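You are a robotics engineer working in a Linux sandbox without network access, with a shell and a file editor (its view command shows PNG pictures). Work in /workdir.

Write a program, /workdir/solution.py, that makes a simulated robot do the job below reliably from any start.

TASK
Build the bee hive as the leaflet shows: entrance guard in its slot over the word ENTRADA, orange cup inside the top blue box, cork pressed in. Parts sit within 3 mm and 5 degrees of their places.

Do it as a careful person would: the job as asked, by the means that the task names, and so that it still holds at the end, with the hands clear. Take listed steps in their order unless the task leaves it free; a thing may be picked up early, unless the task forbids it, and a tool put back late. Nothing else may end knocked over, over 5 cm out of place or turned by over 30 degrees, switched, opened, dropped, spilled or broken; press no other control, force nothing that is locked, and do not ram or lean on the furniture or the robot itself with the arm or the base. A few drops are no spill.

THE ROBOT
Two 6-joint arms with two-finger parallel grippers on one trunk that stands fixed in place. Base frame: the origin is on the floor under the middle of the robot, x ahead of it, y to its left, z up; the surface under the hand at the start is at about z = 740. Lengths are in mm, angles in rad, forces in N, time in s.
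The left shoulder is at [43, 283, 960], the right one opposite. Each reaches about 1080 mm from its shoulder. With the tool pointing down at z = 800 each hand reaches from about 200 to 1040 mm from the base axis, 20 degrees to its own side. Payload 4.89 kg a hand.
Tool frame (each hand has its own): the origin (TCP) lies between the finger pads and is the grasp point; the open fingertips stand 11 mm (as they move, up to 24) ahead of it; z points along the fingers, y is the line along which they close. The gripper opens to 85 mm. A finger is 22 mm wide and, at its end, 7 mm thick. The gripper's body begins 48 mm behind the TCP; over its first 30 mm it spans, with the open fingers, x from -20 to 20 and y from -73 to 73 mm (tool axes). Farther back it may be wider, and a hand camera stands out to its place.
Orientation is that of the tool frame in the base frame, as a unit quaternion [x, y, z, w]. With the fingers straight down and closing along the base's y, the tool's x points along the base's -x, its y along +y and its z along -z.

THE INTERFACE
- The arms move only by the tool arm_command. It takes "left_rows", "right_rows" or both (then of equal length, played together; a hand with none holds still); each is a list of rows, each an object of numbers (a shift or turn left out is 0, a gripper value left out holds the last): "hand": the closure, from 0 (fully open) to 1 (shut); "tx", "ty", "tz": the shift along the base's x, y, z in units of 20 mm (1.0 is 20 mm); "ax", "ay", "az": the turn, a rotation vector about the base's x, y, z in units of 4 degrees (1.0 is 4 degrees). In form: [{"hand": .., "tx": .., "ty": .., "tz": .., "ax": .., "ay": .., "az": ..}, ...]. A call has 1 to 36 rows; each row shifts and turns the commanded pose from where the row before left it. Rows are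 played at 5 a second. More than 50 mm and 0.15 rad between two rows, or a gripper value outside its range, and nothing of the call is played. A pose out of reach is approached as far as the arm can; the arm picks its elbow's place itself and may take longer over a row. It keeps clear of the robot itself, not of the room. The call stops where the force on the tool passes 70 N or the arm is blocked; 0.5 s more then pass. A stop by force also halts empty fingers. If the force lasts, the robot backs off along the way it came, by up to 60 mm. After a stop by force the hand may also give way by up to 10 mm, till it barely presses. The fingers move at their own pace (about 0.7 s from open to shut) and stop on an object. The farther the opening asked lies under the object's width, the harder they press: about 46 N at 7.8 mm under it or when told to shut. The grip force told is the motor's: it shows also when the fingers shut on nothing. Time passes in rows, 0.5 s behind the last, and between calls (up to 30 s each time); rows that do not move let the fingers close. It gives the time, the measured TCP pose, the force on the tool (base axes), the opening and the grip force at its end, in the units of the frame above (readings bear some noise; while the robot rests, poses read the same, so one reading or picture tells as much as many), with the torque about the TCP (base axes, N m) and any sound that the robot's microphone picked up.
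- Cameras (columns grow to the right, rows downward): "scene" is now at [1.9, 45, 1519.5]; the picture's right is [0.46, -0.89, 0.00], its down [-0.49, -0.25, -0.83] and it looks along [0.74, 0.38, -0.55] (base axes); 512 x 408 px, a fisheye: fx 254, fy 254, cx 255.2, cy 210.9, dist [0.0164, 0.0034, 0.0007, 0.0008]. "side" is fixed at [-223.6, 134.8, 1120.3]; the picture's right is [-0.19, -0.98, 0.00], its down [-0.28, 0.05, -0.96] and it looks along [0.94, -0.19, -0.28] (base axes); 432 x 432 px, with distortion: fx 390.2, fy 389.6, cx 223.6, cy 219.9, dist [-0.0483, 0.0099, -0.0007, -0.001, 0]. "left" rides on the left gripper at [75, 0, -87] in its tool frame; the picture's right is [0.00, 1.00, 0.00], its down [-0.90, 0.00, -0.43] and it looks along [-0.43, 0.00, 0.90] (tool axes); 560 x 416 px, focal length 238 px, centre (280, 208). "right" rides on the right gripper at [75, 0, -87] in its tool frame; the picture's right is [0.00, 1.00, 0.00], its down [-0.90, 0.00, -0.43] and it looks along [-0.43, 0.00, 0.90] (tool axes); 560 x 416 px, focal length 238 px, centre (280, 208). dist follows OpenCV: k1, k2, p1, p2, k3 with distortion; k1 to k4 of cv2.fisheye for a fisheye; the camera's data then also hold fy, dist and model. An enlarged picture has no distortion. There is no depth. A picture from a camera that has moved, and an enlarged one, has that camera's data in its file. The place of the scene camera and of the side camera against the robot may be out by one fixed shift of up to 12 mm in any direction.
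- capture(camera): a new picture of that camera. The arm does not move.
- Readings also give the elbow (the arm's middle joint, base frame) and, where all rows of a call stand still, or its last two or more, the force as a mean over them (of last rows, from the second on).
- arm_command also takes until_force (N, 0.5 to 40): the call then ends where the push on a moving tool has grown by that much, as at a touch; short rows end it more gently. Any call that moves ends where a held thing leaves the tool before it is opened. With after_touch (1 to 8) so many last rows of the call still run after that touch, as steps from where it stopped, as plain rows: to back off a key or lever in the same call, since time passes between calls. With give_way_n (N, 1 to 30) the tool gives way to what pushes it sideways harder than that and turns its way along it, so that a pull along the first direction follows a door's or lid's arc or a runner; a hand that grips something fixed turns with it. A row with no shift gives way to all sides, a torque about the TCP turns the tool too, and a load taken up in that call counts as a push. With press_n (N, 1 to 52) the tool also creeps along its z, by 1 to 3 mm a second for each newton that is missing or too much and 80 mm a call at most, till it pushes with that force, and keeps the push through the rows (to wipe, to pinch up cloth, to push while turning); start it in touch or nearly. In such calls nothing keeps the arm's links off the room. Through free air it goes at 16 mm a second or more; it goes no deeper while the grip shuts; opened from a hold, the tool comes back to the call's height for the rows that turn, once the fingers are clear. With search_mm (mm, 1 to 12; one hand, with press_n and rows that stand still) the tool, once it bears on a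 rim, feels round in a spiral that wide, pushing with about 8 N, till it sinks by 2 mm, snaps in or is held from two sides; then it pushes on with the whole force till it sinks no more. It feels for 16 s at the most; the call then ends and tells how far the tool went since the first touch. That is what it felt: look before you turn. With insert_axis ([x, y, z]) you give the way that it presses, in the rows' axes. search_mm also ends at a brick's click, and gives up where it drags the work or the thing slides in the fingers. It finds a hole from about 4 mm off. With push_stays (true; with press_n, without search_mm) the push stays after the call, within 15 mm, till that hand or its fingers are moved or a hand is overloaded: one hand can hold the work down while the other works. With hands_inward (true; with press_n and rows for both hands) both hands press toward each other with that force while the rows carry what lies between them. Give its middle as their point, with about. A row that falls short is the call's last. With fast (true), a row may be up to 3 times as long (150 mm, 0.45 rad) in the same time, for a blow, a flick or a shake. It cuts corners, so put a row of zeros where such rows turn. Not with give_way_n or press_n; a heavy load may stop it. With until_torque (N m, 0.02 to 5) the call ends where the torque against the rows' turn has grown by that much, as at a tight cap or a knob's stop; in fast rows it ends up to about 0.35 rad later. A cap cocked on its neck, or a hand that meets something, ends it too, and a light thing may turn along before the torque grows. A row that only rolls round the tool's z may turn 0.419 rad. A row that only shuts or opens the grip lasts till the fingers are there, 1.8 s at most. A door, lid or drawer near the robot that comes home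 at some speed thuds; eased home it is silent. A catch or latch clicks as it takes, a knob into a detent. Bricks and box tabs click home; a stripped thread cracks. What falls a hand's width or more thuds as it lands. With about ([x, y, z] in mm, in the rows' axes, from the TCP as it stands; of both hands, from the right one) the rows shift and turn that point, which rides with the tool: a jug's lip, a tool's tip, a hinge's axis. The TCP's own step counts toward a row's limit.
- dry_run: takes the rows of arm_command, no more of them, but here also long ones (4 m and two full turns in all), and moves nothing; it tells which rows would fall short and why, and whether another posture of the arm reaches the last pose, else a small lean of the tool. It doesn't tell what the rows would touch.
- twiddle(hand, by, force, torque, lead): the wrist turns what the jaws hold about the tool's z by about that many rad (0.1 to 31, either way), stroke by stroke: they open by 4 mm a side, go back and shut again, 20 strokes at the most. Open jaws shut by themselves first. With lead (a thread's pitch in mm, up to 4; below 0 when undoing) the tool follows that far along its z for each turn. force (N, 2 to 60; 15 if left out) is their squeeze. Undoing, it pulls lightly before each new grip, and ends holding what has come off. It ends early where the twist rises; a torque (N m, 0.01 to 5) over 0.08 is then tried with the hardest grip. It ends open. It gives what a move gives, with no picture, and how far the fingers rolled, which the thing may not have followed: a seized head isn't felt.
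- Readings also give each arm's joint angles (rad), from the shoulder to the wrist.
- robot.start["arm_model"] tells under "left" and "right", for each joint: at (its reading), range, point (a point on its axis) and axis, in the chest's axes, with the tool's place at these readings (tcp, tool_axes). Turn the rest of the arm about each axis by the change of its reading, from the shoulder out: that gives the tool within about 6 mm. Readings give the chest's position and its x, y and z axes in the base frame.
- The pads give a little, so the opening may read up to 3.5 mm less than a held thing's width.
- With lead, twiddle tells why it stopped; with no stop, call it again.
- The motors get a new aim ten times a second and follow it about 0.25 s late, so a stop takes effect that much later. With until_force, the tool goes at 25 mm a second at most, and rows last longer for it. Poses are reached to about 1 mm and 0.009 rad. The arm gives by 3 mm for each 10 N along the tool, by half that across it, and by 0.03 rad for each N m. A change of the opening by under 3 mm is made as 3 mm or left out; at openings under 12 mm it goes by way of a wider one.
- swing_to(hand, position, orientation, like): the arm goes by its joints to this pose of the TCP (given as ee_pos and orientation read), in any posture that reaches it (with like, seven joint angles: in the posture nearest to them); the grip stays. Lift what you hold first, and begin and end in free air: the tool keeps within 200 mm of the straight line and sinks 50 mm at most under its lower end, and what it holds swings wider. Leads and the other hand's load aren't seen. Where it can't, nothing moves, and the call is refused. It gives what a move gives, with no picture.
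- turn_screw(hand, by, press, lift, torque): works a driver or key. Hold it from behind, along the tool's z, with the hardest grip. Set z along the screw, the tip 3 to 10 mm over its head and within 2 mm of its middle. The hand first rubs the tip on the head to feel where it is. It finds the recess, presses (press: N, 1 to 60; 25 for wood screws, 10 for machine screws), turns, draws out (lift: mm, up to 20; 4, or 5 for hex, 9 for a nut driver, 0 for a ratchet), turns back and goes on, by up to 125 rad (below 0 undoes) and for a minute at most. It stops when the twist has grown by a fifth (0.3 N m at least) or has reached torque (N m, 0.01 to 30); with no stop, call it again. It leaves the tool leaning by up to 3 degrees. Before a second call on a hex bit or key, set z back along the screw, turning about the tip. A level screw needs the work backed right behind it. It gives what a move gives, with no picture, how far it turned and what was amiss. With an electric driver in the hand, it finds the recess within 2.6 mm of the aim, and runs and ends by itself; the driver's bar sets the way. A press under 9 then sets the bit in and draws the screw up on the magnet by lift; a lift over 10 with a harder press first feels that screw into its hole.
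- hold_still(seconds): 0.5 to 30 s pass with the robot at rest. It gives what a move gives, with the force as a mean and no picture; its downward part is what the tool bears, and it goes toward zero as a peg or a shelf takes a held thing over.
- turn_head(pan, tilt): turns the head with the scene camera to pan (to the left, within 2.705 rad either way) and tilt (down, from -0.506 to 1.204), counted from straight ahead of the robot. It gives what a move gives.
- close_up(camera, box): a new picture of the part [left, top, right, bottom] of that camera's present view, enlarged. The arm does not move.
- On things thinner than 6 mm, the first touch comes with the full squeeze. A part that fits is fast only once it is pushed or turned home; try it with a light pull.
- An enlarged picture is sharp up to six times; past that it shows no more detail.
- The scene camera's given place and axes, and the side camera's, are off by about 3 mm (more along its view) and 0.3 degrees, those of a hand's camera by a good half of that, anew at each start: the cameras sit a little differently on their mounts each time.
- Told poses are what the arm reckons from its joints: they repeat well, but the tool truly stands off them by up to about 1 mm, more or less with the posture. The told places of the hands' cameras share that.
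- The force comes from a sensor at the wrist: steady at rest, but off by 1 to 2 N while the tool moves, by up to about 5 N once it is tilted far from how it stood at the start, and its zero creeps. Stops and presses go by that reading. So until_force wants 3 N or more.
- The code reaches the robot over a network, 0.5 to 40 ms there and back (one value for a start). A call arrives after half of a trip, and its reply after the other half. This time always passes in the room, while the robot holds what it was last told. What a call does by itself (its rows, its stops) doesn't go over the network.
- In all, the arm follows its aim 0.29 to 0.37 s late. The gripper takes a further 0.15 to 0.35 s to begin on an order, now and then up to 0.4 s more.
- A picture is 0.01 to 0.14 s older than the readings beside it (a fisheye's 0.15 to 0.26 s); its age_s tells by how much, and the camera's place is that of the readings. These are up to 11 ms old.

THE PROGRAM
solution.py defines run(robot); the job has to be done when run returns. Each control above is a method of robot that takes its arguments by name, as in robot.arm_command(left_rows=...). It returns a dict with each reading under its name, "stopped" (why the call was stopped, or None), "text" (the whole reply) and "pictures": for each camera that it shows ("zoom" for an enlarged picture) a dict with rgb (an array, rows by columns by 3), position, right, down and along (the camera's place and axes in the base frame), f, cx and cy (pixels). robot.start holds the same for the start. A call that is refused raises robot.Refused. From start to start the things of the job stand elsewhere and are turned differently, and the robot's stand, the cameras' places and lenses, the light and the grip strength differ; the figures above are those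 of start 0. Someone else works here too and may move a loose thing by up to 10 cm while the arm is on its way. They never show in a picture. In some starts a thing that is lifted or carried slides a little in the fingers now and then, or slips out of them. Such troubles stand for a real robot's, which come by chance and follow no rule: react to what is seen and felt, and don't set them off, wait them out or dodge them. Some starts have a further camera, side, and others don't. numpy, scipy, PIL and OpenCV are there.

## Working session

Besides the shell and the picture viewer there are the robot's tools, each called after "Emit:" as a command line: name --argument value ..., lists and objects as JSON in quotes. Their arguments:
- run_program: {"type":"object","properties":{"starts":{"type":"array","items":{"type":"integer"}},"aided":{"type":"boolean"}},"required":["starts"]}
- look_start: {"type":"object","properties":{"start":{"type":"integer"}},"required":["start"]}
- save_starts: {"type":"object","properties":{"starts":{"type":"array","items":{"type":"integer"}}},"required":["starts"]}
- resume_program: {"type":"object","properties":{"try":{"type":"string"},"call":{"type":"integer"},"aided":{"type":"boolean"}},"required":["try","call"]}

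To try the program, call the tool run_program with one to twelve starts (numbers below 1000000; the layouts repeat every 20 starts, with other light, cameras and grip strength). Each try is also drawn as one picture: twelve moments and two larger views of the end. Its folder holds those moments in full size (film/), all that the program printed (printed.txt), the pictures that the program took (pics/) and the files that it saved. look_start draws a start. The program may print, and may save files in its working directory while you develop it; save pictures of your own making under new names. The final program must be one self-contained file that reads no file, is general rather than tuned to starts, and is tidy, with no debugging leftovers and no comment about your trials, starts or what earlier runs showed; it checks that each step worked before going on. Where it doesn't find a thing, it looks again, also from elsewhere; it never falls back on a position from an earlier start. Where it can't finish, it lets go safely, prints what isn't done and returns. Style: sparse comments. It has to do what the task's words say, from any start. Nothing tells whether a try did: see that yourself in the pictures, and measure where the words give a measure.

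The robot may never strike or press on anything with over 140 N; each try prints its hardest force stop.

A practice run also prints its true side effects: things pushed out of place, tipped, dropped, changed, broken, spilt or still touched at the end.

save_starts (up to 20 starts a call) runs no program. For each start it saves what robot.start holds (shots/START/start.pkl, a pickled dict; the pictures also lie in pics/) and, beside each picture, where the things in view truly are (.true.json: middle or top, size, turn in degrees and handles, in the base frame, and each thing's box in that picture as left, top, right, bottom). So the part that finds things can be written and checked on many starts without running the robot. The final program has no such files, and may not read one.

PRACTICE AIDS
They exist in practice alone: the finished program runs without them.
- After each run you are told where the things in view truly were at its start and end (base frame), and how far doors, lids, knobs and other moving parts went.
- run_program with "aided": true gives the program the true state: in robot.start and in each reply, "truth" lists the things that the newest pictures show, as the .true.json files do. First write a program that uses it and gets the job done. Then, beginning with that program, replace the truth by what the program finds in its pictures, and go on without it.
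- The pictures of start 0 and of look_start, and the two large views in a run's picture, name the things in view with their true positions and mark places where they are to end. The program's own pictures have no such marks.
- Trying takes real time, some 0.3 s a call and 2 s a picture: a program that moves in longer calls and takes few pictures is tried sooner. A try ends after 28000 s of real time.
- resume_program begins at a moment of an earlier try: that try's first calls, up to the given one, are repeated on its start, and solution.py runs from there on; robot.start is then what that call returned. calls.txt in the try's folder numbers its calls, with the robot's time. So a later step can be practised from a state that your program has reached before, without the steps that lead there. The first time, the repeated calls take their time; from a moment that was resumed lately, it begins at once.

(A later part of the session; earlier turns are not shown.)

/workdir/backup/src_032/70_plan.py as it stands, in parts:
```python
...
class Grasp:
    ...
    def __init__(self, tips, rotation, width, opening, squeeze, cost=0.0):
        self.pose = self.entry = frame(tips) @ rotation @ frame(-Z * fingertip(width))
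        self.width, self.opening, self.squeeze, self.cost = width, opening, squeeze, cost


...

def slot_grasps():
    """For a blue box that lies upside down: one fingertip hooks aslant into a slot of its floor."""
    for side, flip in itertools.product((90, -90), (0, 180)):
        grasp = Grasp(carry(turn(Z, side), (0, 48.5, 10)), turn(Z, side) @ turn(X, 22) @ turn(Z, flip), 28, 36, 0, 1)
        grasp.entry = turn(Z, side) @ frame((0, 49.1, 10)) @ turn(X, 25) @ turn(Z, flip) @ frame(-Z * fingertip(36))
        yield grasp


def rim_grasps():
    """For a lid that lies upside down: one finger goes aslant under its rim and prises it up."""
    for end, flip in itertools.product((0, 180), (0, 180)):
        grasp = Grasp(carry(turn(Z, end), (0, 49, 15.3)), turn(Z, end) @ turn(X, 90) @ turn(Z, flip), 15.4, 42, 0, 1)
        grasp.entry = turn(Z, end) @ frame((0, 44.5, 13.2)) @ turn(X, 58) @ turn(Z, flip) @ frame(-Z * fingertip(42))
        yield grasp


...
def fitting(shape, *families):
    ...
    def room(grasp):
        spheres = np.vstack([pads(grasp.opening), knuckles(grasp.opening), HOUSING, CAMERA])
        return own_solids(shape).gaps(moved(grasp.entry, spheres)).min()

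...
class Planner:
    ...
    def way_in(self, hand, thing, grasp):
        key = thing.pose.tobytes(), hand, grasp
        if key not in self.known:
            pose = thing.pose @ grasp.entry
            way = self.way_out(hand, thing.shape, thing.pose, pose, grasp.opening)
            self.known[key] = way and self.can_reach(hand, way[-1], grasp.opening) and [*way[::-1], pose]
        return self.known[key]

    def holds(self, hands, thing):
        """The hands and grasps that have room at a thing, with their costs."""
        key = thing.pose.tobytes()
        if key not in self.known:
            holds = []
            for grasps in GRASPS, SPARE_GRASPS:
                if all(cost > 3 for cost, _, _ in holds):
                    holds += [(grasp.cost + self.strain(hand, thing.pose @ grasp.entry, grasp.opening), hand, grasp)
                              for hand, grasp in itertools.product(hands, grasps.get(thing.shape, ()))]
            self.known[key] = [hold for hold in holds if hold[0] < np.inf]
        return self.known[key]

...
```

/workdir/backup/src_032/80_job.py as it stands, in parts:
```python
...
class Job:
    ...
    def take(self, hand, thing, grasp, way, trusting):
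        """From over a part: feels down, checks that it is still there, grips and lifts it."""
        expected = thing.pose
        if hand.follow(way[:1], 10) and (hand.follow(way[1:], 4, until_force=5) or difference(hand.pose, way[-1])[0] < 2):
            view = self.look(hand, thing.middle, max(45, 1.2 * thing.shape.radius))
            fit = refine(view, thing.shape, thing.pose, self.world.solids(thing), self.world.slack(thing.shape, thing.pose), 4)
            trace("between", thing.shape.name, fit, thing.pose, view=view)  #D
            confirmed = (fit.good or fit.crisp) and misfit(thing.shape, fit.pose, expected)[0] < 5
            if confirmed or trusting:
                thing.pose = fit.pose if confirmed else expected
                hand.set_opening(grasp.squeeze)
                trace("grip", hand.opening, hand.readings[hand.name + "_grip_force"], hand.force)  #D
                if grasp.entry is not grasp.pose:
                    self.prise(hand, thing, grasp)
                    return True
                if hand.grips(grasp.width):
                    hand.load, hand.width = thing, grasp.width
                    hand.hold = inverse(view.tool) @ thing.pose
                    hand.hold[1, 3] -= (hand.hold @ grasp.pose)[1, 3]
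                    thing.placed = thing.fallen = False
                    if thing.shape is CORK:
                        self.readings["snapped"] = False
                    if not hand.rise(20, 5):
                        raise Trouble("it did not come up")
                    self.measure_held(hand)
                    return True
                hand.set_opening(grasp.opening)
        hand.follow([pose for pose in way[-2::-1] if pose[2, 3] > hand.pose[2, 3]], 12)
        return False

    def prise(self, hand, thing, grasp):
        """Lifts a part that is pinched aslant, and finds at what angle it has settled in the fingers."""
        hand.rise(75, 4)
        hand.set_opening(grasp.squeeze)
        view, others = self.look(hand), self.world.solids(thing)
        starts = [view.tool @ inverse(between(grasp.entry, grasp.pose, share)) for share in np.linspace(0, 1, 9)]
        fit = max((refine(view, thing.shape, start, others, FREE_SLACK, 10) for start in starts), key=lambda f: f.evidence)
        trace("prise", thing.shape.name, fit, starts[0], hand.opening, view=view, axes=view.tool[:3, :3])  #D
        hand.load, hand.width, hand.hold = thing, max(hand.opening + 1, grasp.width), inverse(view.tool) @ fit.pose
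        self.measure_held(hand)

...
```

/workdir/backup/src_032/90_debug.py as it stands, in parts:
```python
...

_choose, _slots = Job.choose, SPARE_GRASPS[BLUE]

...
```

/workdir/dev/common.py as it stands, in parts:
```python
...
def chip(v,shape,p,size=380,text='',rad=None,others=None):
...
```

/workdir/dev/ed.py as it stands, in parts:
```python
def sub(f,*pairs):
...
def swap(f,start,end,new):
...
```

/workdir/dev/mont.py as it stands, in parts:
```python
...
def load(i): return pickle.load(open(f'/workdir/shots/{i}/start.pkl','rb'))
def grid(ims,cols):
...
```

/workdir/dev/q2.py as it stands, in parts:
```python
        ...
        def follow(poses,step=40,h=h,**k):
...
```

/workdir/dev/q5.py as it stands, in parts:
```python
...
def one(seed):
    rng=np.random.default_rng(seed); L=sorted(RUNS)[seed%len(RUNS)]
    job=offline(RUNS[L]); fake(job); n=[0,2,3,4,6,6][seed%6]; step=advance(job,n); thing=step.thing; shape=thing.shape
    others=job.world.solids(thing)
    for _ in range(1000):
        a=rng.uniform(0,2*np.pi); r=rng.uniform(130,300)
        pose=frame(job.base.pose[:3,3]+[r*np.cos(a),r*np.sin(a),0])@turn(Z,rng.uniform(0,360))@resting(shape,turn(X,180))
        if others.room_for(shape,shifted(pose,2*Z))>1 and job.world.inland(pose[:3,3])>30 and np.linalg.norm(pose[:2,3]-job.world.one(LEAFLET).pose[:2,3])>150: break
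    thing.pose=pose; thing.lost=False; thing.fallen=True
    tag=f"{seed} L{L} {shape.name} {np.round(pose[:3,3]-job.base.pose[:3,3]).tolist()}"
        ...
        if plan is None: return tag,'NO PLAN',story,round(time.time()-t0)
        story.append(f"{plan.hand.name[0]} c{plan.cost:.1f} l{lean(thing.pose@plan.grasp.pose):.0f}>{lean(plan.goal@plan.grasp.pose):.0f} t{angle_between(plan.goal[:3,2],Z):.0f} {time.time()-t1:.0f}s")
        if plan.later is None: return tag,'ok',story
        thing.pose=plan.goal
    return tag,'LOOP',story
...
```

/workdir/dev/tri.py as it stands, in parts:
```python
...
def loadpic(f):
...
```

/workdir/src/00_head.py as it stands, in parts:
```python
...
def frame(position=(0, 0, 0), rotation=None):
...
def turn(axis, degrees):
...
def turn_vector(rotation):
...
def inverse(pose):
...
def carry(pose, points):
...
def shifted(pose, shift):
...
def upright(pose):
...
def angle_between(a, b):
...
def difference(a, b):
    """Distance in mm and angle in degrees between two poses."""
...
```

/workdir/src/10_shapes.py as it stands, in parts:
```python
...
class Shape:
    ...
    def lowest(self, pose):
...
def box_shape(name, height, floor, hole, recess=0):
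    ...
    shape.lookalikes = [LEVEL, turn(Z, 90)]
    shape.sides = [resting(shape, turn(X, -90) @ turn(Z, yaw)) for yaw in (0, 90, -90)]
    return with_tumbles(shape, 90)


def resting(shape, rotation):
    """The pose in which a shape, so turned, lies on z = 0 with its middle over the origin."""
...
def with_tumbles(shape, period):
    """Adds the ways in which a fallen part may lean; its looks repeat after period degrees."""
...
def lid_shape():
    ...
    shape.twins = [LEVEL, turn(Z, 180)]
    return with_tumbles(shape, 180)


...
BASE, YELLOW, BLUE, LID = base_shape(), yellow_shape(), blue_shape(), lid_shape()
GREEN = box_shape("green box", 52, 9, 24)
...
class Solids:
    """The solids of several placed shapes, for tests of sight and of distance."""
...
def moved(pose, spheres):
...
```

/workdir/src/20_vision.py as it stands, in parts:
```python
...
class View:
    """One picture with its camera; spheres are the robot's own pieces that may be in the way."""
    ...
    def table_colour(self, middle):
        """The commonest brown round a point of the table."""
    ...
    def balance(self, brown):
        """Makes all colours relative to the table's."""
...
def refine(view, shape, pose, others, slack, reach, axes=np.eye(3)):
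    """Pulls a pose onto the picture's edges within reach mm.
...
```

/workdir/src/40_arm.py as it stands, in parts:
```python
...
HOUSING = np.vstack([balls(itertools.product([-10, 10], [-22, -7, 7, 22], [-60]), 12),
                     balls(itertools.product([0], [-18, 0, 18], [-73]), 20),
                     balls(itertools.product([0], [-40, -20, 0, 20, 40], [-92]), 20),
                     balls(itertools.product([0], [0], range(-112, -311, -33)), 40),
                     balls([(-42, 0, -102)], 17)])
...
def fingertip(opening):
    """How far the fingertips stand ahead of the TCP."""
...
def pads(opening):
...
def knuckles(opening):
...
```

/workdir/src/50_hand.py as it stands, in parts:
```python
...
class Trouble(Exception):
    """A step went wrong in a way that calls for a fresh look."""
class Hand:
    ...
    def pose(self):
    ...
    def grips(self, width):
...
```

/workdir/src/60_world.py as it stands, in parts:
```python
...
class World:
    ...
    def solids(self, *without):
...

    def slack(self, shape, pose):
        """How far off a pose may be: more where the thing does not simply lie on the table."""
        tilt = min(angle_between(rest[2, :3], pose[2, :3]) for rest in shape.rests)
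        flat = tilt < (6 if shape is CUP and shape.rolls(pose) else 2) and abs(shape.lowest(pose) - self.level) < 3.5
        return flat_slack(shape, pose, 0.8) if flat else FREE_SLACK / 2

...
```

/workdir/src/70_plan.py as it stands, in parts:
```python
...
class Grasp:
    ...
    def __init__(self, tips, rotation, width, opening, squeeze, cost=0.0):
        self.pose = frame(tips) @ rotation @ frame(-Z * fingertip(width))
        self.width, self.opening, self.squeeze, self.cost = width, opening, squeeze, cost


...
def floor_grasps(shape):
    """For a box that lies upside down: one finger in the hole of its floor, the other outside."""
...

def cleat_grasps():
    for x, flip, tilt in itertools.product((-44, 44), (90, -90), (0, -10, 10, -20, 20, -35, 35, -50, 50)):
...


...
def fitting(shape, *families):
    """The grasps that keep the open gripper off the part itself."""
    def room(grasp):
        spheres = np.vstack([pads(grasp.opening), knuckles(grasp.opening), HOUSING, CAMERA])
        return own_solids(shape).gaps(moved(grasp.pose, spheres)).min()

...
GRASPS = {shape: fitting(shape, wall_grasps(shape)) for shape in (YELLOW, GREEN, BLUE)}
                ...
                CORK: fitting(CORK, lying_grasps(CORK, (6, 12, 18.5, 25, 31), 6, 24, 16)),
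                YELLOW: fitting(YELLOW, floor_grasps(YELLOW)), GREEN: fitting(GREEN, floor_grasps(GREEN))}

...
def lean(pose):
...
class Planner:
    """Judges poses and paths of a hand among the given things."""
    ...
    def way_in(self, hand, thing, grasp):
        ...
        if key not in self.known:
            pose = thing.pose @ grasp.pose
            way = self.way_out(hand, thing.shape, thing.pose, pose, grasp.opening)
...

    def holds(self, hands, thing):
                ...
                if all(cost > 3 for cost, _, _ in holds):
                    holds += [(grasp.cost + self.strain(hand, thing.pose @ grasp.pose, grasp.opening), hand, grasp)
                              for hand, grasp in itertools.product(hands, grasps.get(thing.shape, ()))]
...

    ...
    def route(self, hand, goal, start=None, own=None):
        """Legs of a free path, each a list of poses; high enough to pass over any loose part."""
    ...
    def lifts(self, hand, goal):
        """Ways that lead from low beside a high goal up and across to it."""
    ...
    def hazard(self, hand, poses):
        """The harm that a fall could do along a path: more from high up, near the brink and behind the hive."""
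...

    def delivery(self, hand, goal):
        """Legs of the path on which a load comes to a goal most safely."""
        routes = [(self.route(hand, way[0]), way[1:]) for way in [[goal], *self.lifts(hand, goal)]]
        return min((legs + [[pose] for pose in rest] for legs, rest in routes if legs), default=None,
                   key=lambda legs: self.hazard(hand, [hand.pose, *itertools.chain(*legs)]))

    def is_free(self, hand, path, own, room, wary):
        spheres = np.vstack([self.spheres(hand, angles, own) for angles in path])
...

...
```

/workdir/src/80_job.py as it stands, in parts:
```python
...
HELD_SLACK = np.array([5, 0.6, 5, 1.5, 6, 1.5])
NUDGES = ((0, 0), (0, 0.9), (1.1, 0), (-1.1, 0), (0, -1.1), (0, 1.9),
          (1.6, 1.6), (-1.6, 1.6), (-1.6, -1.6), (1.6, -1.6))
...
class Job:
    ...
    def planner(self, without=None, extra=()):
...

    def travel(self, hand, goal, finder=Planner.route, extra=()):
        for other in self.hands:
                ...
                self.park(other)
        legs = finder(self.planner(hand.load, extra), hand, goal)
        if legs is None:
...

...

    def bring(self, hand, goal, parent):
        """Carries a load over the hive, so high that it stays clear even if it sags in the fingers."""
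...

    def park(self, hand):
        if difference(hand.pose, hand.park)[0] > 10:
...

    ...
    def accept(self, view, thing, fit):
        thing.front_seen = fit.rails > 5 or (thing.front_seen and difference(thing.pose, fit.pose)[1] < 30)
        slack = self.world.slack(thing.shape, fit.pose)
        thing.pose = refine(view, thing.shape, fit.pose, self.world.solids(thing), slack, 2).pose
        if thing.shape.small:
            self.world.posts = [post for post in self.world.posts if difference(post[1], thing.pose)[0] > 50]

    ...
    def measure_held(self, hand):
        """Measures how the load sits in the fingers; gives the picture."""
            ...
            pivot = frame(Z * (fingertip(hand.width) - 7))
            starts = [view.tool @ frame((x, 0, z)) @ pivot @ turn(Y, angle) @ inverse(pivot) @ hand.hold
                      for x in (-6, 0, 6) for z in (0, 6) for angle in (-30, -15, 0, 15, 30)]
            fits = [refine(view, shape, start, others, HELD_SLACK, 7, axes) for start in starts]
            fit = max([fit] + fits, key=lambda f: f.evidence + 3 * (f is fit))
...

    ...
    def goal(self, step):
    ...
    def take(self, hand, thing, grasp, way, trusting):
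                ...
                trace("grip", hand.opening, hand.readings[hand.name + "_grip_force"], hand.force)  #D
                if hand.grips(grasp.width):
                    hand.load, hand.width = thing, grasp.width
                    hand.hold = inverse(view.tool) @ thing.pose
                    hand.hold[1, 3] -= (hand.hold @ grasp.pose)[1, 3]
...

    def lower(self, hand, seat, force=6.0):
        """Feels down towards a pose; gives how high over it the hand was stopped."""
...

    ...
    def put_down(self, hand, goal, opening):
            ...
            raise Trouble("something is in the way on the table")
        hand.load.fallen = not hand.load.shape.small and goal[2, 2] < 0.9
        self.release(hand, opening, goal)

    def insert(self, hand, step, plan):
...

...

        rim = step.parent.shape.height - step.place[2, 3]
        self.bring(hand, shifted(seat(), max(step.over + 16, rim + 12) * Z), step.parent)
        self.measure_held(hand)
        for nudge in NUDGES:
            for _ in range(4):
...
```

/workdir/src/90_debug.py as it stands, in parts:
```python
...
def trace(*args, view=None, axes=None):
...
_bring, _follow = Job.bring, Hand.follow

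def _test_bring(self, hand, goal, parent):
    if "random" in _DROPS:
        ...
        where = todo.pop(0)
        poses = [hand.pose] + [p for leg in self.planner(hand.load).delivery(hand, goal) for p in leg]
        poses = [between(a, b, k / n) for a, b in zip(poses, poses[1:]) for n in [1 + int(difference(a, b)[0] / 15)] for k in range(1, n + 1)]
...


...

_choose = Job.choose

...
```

```bash
cd /workdir && cat > dev/s1.py <<'E'
exec(open('/workdir/dev/common.py').read())
pic=loadpic('/workdir/runs/034_start1030/pics/273_right.png')
tool=frame([735.4,-232.4,861.0],Rotation.from_quat([0.001,1,0.003,0.005]).as_matrix())
v=View(pic,spheres=moved(tool,np.vstack([pads(16),knuckles(16),HOUSING[:11]]))); v.balance(v.table_colour(np.array([735,-232,740.]))); v.tool=tool
g=[g for g in GRASPS[LID] if lean(g.pose)<1 and (tool@inverse(g.pose))[1,3]>-232][0]
hold=inverse(g.pose); others=Solids([]); axes=tool[:3,:3]; ims=[]
def show(f,t): print(t,round(f.edge,2),round(f.evidence,1),carry(f.pose,LID.middle).round(1),np.degrees(turn_vector(f.pose[:3,:3]@(tool@hold)[:3,:3].T)).round(1),round(LID.lowest(f.pose),1)); ims.append(chip(v,LID,f.pose,400,t))
for name,slack in (('old',HELD_SLACK),('wide',np.array([5,3,5,6,6,2]))):
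    show(refine(v,LID,tool@hold,others,slack,4,axes),name+' first')
    pivot=frame(Z*(fingertip(16)-7))
    starts=[tool@frame((x,0,z))@pivot@turn(Y,a)@inverse(pivot)@hold for x in (-6,0,6) for z in (0,6) for a in (-30,-15,0,15,30)]
    show(max((refine(v,LID,s,others,slack,7,axes) for s in starts),key=lambda f:f.evidence),name+' many')
cv2.imwrite('/workdir/view/a.png',grid(ims,4))
E
python dev/s1.py
```

```text
old first 0.42 -24.0 [ 732.7 -187.4  831.8] [-0.7 -0.5  0.6] 810.7
old many 0.46 -17.7 [ 732.9 -187.7  830.6] [-3.9 -9.2  1.1] 800.7
wide first 0.44 -21.4 [ 732.6 -187.2  831.7] [-1.  -0.5  0.8] 810.4
wide many 0.48 -16.2 [ 732.9 -187.6  830.7] [-4.3 -9.   1.2] 800.7
```

View /workdir/view/a.png

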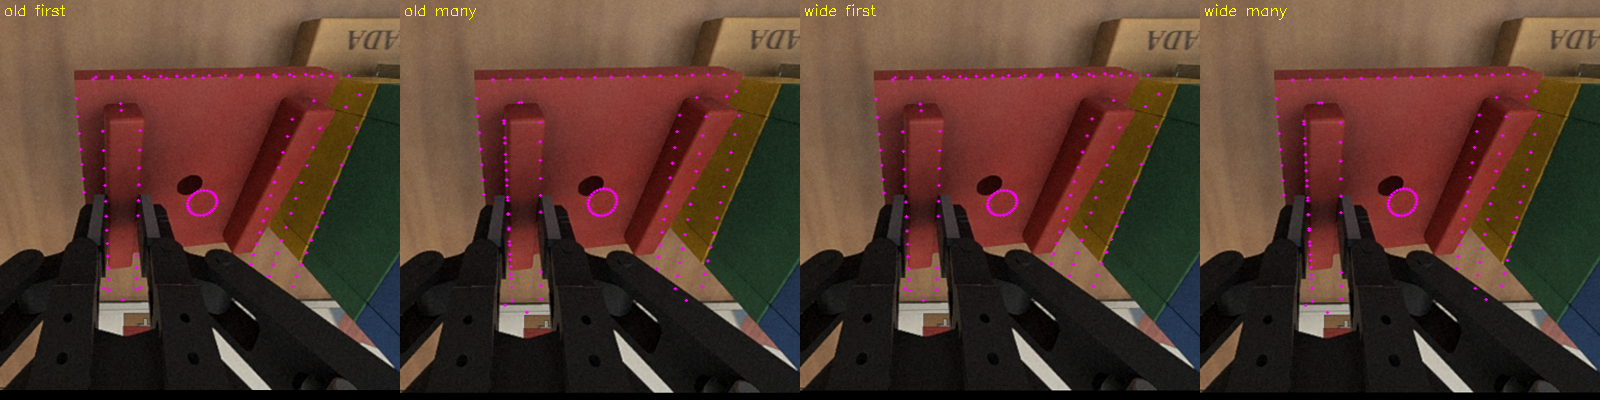

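```bash
cd /workdir && cat >> dev/s1.py <<'E'
ims=[]
for name,slack in (('old',HELD_SLACK),('wide',np.array([5,3,5,6,6,2]))):
  for zs,rs in (((0,6),(0,-8,8)),((0,6,12),(0,-8,8))):
    t0=time.time()
    starts=[tool@frame((x,0,z))@pivot@turn(Y,a)@turn(X,r)@inverse(pivot)@hold for x in (-6,0,6) for z in zs for a in (-30,-15,0,15,30) for r in rs]
    f=max((refine(v,LID,s,others,slack,7,axes) for s in starts),key=lambda f:f.evidence); show(f,name+str(zs)); print(time.time()-t0)
    show(refine(v,LID,f.pose,others,slack,4,axes),'again')
    print('  cleat top in tool',carry(inverse(tool)@f.pose,[g.pose[0,3],0,39.9]).round(1),fingertip(16))
cv2.imwrite('/workdir/view/a.png',grid(ims,4))
E
python dev/s1.py
```

```text
old first 0.42 -24.0 [ 732.7 -187.4  831.8] [-0.7 -0.5  0.6] 810.7
old many 0.46 -17.7 [ 732.9 -187.7  830.6] [-3.9 -9.2  1.1] 800.7
wide first 0.44 -21.4 [ 732.6 -187.2  831.7] [-1.  -0.5  0.8] 810.4
wide many 0.48 -16.2 [ 732.9 -187.6  830.7] [-4.3 -9.   1.2] 800.7
old(0, 6) 0.91 41.9 [ 730.7 -190.   813.7] [-8.  12.6 -0.3] 779.4
0.9813954830169678
again 0.91 42.5 [ 730.7 -190.   813.7] [-8.  12.6 -0.4] 779.3
  cleat top in tool [ 0.5  1.3 22.1] 24.765861072974268
old(0, 6, 12) 0.92 43.9 [ 730.7 -189.9  813.7] [-8.  12.6 -0.3] 779.3
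1.433457612991333
again 0.91 42.0 [ 730.7 -190.   813.7] [-8.  12.6 -0.3] 779.3
  cleat top in tool [ 0.5  1.4 22.1] 24.765861072974268
wide(0, 6) 0.92 43.8 [ 730.7 -190.   813.7] [-8.  12.6 -0.4] 779.4
0.9856581687927246
again 0.91 41.8 [ 730.7 -190.   813.7] [-8.  12.6 -0.4] 779.3
  cleat top in tool [ 0.5  1.3 22.1] 24.765861072974268
wide(0, 6, 12) 0.92 43.8 [ 730.7 -190.   813.7] [-8.  12.6 -0.4] 779.4
1.5029826164245605
again 0.91 41.8 [ 730.7 -190.   813.7] [-8.  12.6 -0.4] 779.3
  cleat top in tool [ 0.5  1.3 22.1] 24.765861072974268
```

View /workdir/view/a.png

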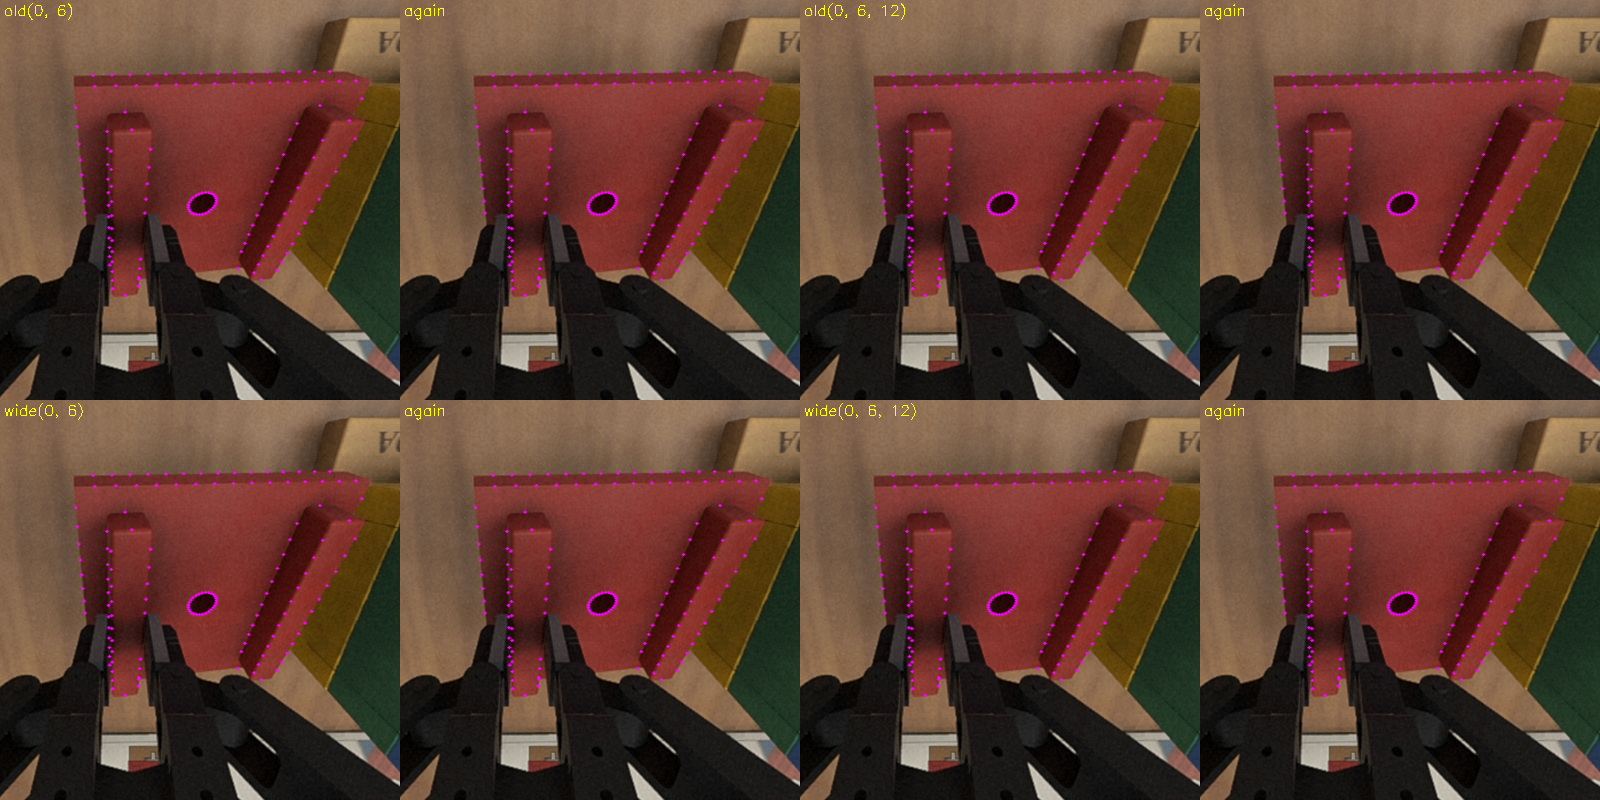

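```bash
cd /workdir && cat > /tmp/e.py <<'E'
exec(open('/workdir/dev/ed.py').read())
swap('70_plan.py',"    def delivery(","    def is_free(",'''    def delivery(self, hand, goal):
        """The poses by way of which a load comes to a goal most safely."""
        routes = [(way, self.route(hand, way[0])) for way in [[goal], *self.lifts(hand, goal)]]
        ways = [(self.hazard(hand, [hand.pose, *itertools.chain(*legs), *way[1:]]), way) for way, legs in routes if legs]
        return min(ways, key=lambda way: way[0])[1] if ways else [goal]

''')
sub('80_job.py',"def travel(self, hand, goal, finder=Planner.route, extra=()):","def travel(self, hand, goal, extra=()):",
"legs = finder(self.planner(hand.load, extra), hand, goal)","legs = self.planner(hand.load, extra).route(hand, goal)")
swap('80_job.py',"    def bring(","    def park(",'''    def bring(self, hand, goal, parent, grasp):
        """Carries a load over the hive: only with a firm hold, and so high that it stays clear if it sags."""
        sag, most_slide = SAG_AND_SLIDE.get(hand.load.shape, (0, None))
        taller = [(parent.shape, shifted(parent.pose, sag * Z))]
        way = self.planner(hand.load, taller).delivery(hand, shifted(goal, sag * Z))
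        self.travel(hand, way[0], taller)
        for pose in way[1:]:
            if sag and pose is way[1]:
                self.measure_held(hand)
                if (hand.hold @ grasp.pose)[2, 3] > most_slide:
                    raise Trouble("it has slid too far in the fingers")
            if not hand.follow([pose]):
                raise Trouble("stopped on the way")
        if sag:
            self.measure_held(hand)

''')
sub('80_job.py',"rim + 12) * Z), step.parent)\n        self.measure_held(hand)\n","rim + 12) * Z), step.parent, plan.grasp)\n",
"NUDGES = (","SAG_AND_SLIDE = {YELLOW: (6, 14), GREEN: (6, 14), BLUE: (6, 14), LID: (32, 5)}\nNUDGES = (",
"""            starts = [view.tool @ frame((x, 0, z)) @ pivot @ turn(Y, angle) @ inverse(pivot) @ hand.hold
                      for x in (-6, 0, 6) for z in (0, 6) for angle in (-30, -15, 0, 15, 30)]
""","""            tilts = [pivot @ turn(Y, swing) @ turn(X, sag) @ inverse(pivot)
                     for swing in (-30, -15, 0, 15, 30) for sag in ((0,) if shape.small else (0, -8, 8))]
            starts = [view.tool @ frame((x, 0, z)) @ tilt @ hand.hold
                      for x in (-6, 0, 6) for z in (0, 6, 12) for tilt in tilts]
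""")
s=open('/workdir/src/90_debug.py').read()
s=s.replace("def _test_bring(self, hand, goal, parent):","def _test_bring(self, hand, goal, *more):").replace("    _bring(self, hand, goal, parent)","    _bring(self, hand, goal, *more)")
s=s.replace("""[p for leg in self.planner(hand.load).delivery(hand, goal) for p in leg]""","""[p for way in [self.planner(hand.load).delivery(hand, goal)] for leg in self.planner(hand.load).route(hand, way[0]) + [way[1:]] for p in leg]""")
open('/workdir/src/90_debug.py','w').write(s)

# righting the lid and the blue box
old=open('/workdir/backup/src_032/70_plan.py').read()
slot=old[old.index("def slot_grasps("):old.index("def cleat_grasps(")].replace("for end, flip in itertools.product((0, 180), (0, 180)):","for end, flip in itertools.product(range(0, 360, 90), (0, 180)):")
sub('70_plan.py',"def cleat_grasps(",slot+"def cleat_grasps(",
"self.pose = frame(tips)","self.pose = self.entry = frame(tips)",
"moved(grasp.pose, spheres)","moved(grasp.entry, spheres)","pose = thing.pose @ grasp.pose","pose = thing.pose @ grasp.entry",
"thing.pose @ grasp.pose, grasp.opening","thing.pose @ grasp.entry, grasp.opening",
"GREEN: fitting(GREEN, floor_grasps(GREEN))}","GREEN: fitting(GREEN, floor_grasps(GREEN)),\n                BLUE: list(slot_grasps()), LID: list(rim_grasps())}")
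sub('10_shapes.py',"    return with_tumbles(shape, 180)","    shape.sides = [resting(shape, turn(X, 66) @ turn(Z, yaw)) for yaw in (0, 90)]\n    return with_tumbles(shape, 180)",
"turn(X, -90) @ turn(Z, yaw)) for yaw in (0, 90, -90)]","turn(X, -tilt) @ turn(Z, yaw)) for tilt in (90, 97) for yaw in (0, 90, -90)]")
sub('80_job.py',"""                if hand.grips(grasp.width):
                    hand.load, hand.width = thing, grasp.width
""","""                if grasp.entry is not grasp.pose:
                    self.prise(hand, thing, grasp)
                    return True
                if hand.grips(grasp.width):
                    hand.load, hand.width = thing, grasp.width
""","    def lower(self",'''    def prise(self, hand, thing, grasp):
        """Lifts a part that is pinched aslant, so that it swings square into the fingers."""
        top = shifted(hand.pose, 80 * Z)
        for _ in range(3):
            hand.follow([top], 4)
        trace("prise", hand.opening, hand.pose[:3, 3] - top[:3, 3], hand.force)  #D
        hand.load, hand.width, hand.hold = thing, grasp.width, inverse(grasp.pose)
        self.measure_held(hand)

    def lower(self''',
"""        slack = self.world.slack(thing.shape, fit.pose)
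        thing.pose = refine(view, thing.shape, fit.pose, self.world.solids(thing), slack, 2).pose
""","""        pose = self.world.levelled(thing.shape, fit.pose)
        slack = self.world.slack(thing.shape, pose)
        thing.pose = refine(view, thing.shape, pose, self.world.solids(thing), slack, 2 if pose is fit.pose else 5).pose
""",
"""        hand.load.fallen = not hand.load.shape.small and goal[2, 2] < 0.9
""","""        hand.load.fallen = hand.load.lost = not hand.load.shape.small and goal[2, 2] < 0.9
""")
sub('60_world.py',"""    def slack(self, shape, pose):""",'''    def levelled(self, shape, pose):
        """A large part that seems to lie nearly upside down on the table, put exactly so."""
        exact = upright(shifted(pose, Z * (self.level + shape.height - pose[2, 3]))) @ turn(X, 180)
        distance, angle = difference(pose, exact)
        return exact if not shape.small and distance < 8 and angle < 5 else pose

    def slack(self, shape, pose):''',
"""        tilt = min(angle_between(rest[2, :3], pose[2, :3]) for rest in shape.rests)
""","""        ups = [rest[2, :3] for rest in shape.rests] + [-Z] * (not shape.small)
        tilt = min(angle_between(up, pose[2, :3]) for up in ups)
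""")
s=open('/workdir/src/90_debug.py').read(); o=open('/workdir/backup/src_032/90_debug.py').read()
s=s[:s.index("_choose = Job.choose")]+o[o.index("_choose, _slots"):]
open('/workdir/src/90_debug.py','w').write(s)
E
python /tmp/e.py && dev/build.sh && sed -i 's/lean(thing.pose@plan.grasp.pose)/lean(thing.pose@plan.grasp.entry)/; s/^        thing.pose=plan.goal$/        thing.pose=plan.goal\n        if shape is LID and plan.goal[2,2]>0: thing.pose=frame(np.r_[plan.goal[:2,3],740])\n        if shape is BLUE and plan.goal[2,2]<-0.05: thing.pose=frame(np.r_[thing.middle[:2],740])@resting(shape,frame(rotation=spin(unit(np.cross(plan.goal[:3,2],Z))*np.radians(7))@plan.goal[:3,:3]))/' dev/q5.py && timeout 550 python dev/q5.py 2 24
```

```text
2516 solution.py
{'guard': 364, 'cup': 144, 'cork': 384, 'yellow box': 36, 'green box': 48, 'blue box': 4, 'lid': 8}
2 L2 blue box [-281.0, -20.0, 42.0] ok ['l c4.7 l25>61 t97 11s', 'l c3.5 l54>36 t0 4s', 'l c0.1 l0>0 t0 0s']
3 L3 blue box [-60.0, -170.0, 42.0] ok ['r c4.9 l25>61 t97 8s', 'r c3.5 l54>36 t0 4s', 'l c0.3 l0>0 t0 0s']
4 L4 lid [51.0, -151.0, 40.0] ok ['r c6.7 l58>24 t66 7s', 'r c0.1 l0>0 t0 0s']
5 L5 lid [91.0, -252.0, 40.0] ok ['r c12.7 l58>24 t66 13s', 'r c0.2 l0>0 t0 0s']
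6 L6 yellow box [-85.0, -165.0, 52.0] ok ['r c4.4 l40>50 t90 9s', 'r c3.5 l54>36 t0 0s']
7 L7 green box [-282.0, -99.0, 52.0] ok ['r c4.7 l40>50 t90 11s', 'r c3.7 l54>36 t0 5s', 'r c0.2 l0>0 t0 0s']
8 L8 blue box [65.0, 149.0, 42.0] ok ['l c4.6 l25>61 t97 4s', 'l c3.6 l54>36 t0 5s', 'l c0.3 l12>12 t0 0s']
9 L9 blue box [40.0, -179.0, 42.0] ok ['r c4.7 l25>61 t97 7s', 'r c3.5 l54>36 t0 4s', 'r c0.1 l0>0 t0 0s']
10 L10 lid [128.0, 175.0, 40.0] NO PLAN [] 0
11 L11 lid [148.0, 155.0, 40.0] NO PLAN [] 0
12 L12 yellow box [81.0, 171.0, 52.0] ok ['r c5.3 l40>50 t90 8s', 'r c3.5 l54>36 t0 4s', 'r c0.1 l0>0 t0 0s']
13 L13 green box [84.0, -198.0, 52.0] ok ['r c4.6 l40>50 t90 8s', 'r c3.6 l54>36 t0 5s', 'r c0.1 l0>0 t0 0s']
14 L14 blue box [93.0, -167.0, 42.0] ok ['r c4.7 l25>61 t97 10s', 'r c3.5 l54>36 t0 5s', 'r c0.1 l0>0 t0 0s']
15 L15 blue box [-95.0, -251.0, 42.0] ok ['r c4.7 l25>61 t97 16s', 'r c3.5 l54>36 t0 5s', 'r c0.1 l0>0 t0 0s']
16 L16 lid [-186.0, -83.0, 40.0] ok ['r c6.7 l58>24 t66 9s', 'r c0.2 l0>0 t0 0s']
17 L17 lid [89.0, -130.0, 40.0] NO PLAN [] 2
18 L18 yellow box [132.0, 127.0, 52.0] ok ['l c4.6 l40>50 t90 3s', 'l c3.6 l54>36 t0 3s', 'l c0.2 l0>0 t0 0s']
19 L19 green box [43.0, -217.0, 52.0] ok ['r c5.7 l30>60 t90 3s', 'r c3.7 l54>36 t0 4s', 'r c0.0 l0>0 t0 0s']
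20 L0 blue box [-39.0, 205.0, 42.0] ok ['l c4.7 l25>61 t97 7s', 'r c3.6 l54>36 t0 6s', 'l c0.2 l0>0 t0 0s']
21 L1 blue box [-73.0, -146.0, 42.0] ok ['r c4.7 l25>61 t97 16s', 'r c3.5 l54>36 t0 4s', 'r c0.1 l0>0 t0 0s']
22 L2 lid [-119.0, -171.0, 40.0] ok ['r c6.7 l58>24 t66 9s', 'r c0.2 l0>0 t0 0s']
23 L3 lid [-82.0, -224.0, 40.0] ok ['r c6.8 l58>24 t66 8s', 'r c0.6 l10>10 t0 0s']
```

```bash
cd /workdir && ls && ls backup dev && wc -l src/*.py && cat dev/build.sh
```

```text
__pycache__
backup
dev
pics
runs
shots
solution.py
src
start0
view
backup:
final_029.py
final_033.py
src_019
src_020
src_021b
src_025
src_026
src_027
src_029
src_032
src_033

dev:
acc.py
build.sh
c1.py
calls.py
chips.py
common.py
dims.py
ed.py
g.py
lib0.py
mont.py
p1.py
p2.py
p3.py
q1.py
q2.py
q3.py
q4.py
q5.py
q6.py
r1.py
replay.py
s1.py
shape0.py
slips.py
slips2.py
snaps.py
t1.py
t2.py
t3.py
t4.py
t5.py
t6.py
t7.py
t8.py
top.py
tr.sh
tri.py
truths.py
x1.py
    81 src/00_head.py
   369 src/10_shapes.py
   402 src/20_vision.py
    89 src/40_arm.py
    87 src/50_hand.py
   109 src/60_world.py
   420 src/70_plan.py
   772 src/80_job.py
   187 src/90_debug.py
  2516 total
#!/bin/bash
# build.sh [final | 'python dict of practice drops']: concatenates src into solution.py; "final" strips the trace lines
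cd /workdir
if [ "$1" = final ]; then cat src/[0-8]*.py | grep -v '#D$' > solution.py; else cat src/[0-9]*.py > solution.py; [ -n "$1" ] && echo "_DROPS.update($1)" >> solution.py; fi
python3 -m py_compile solution.py && wc -l solution.py
```

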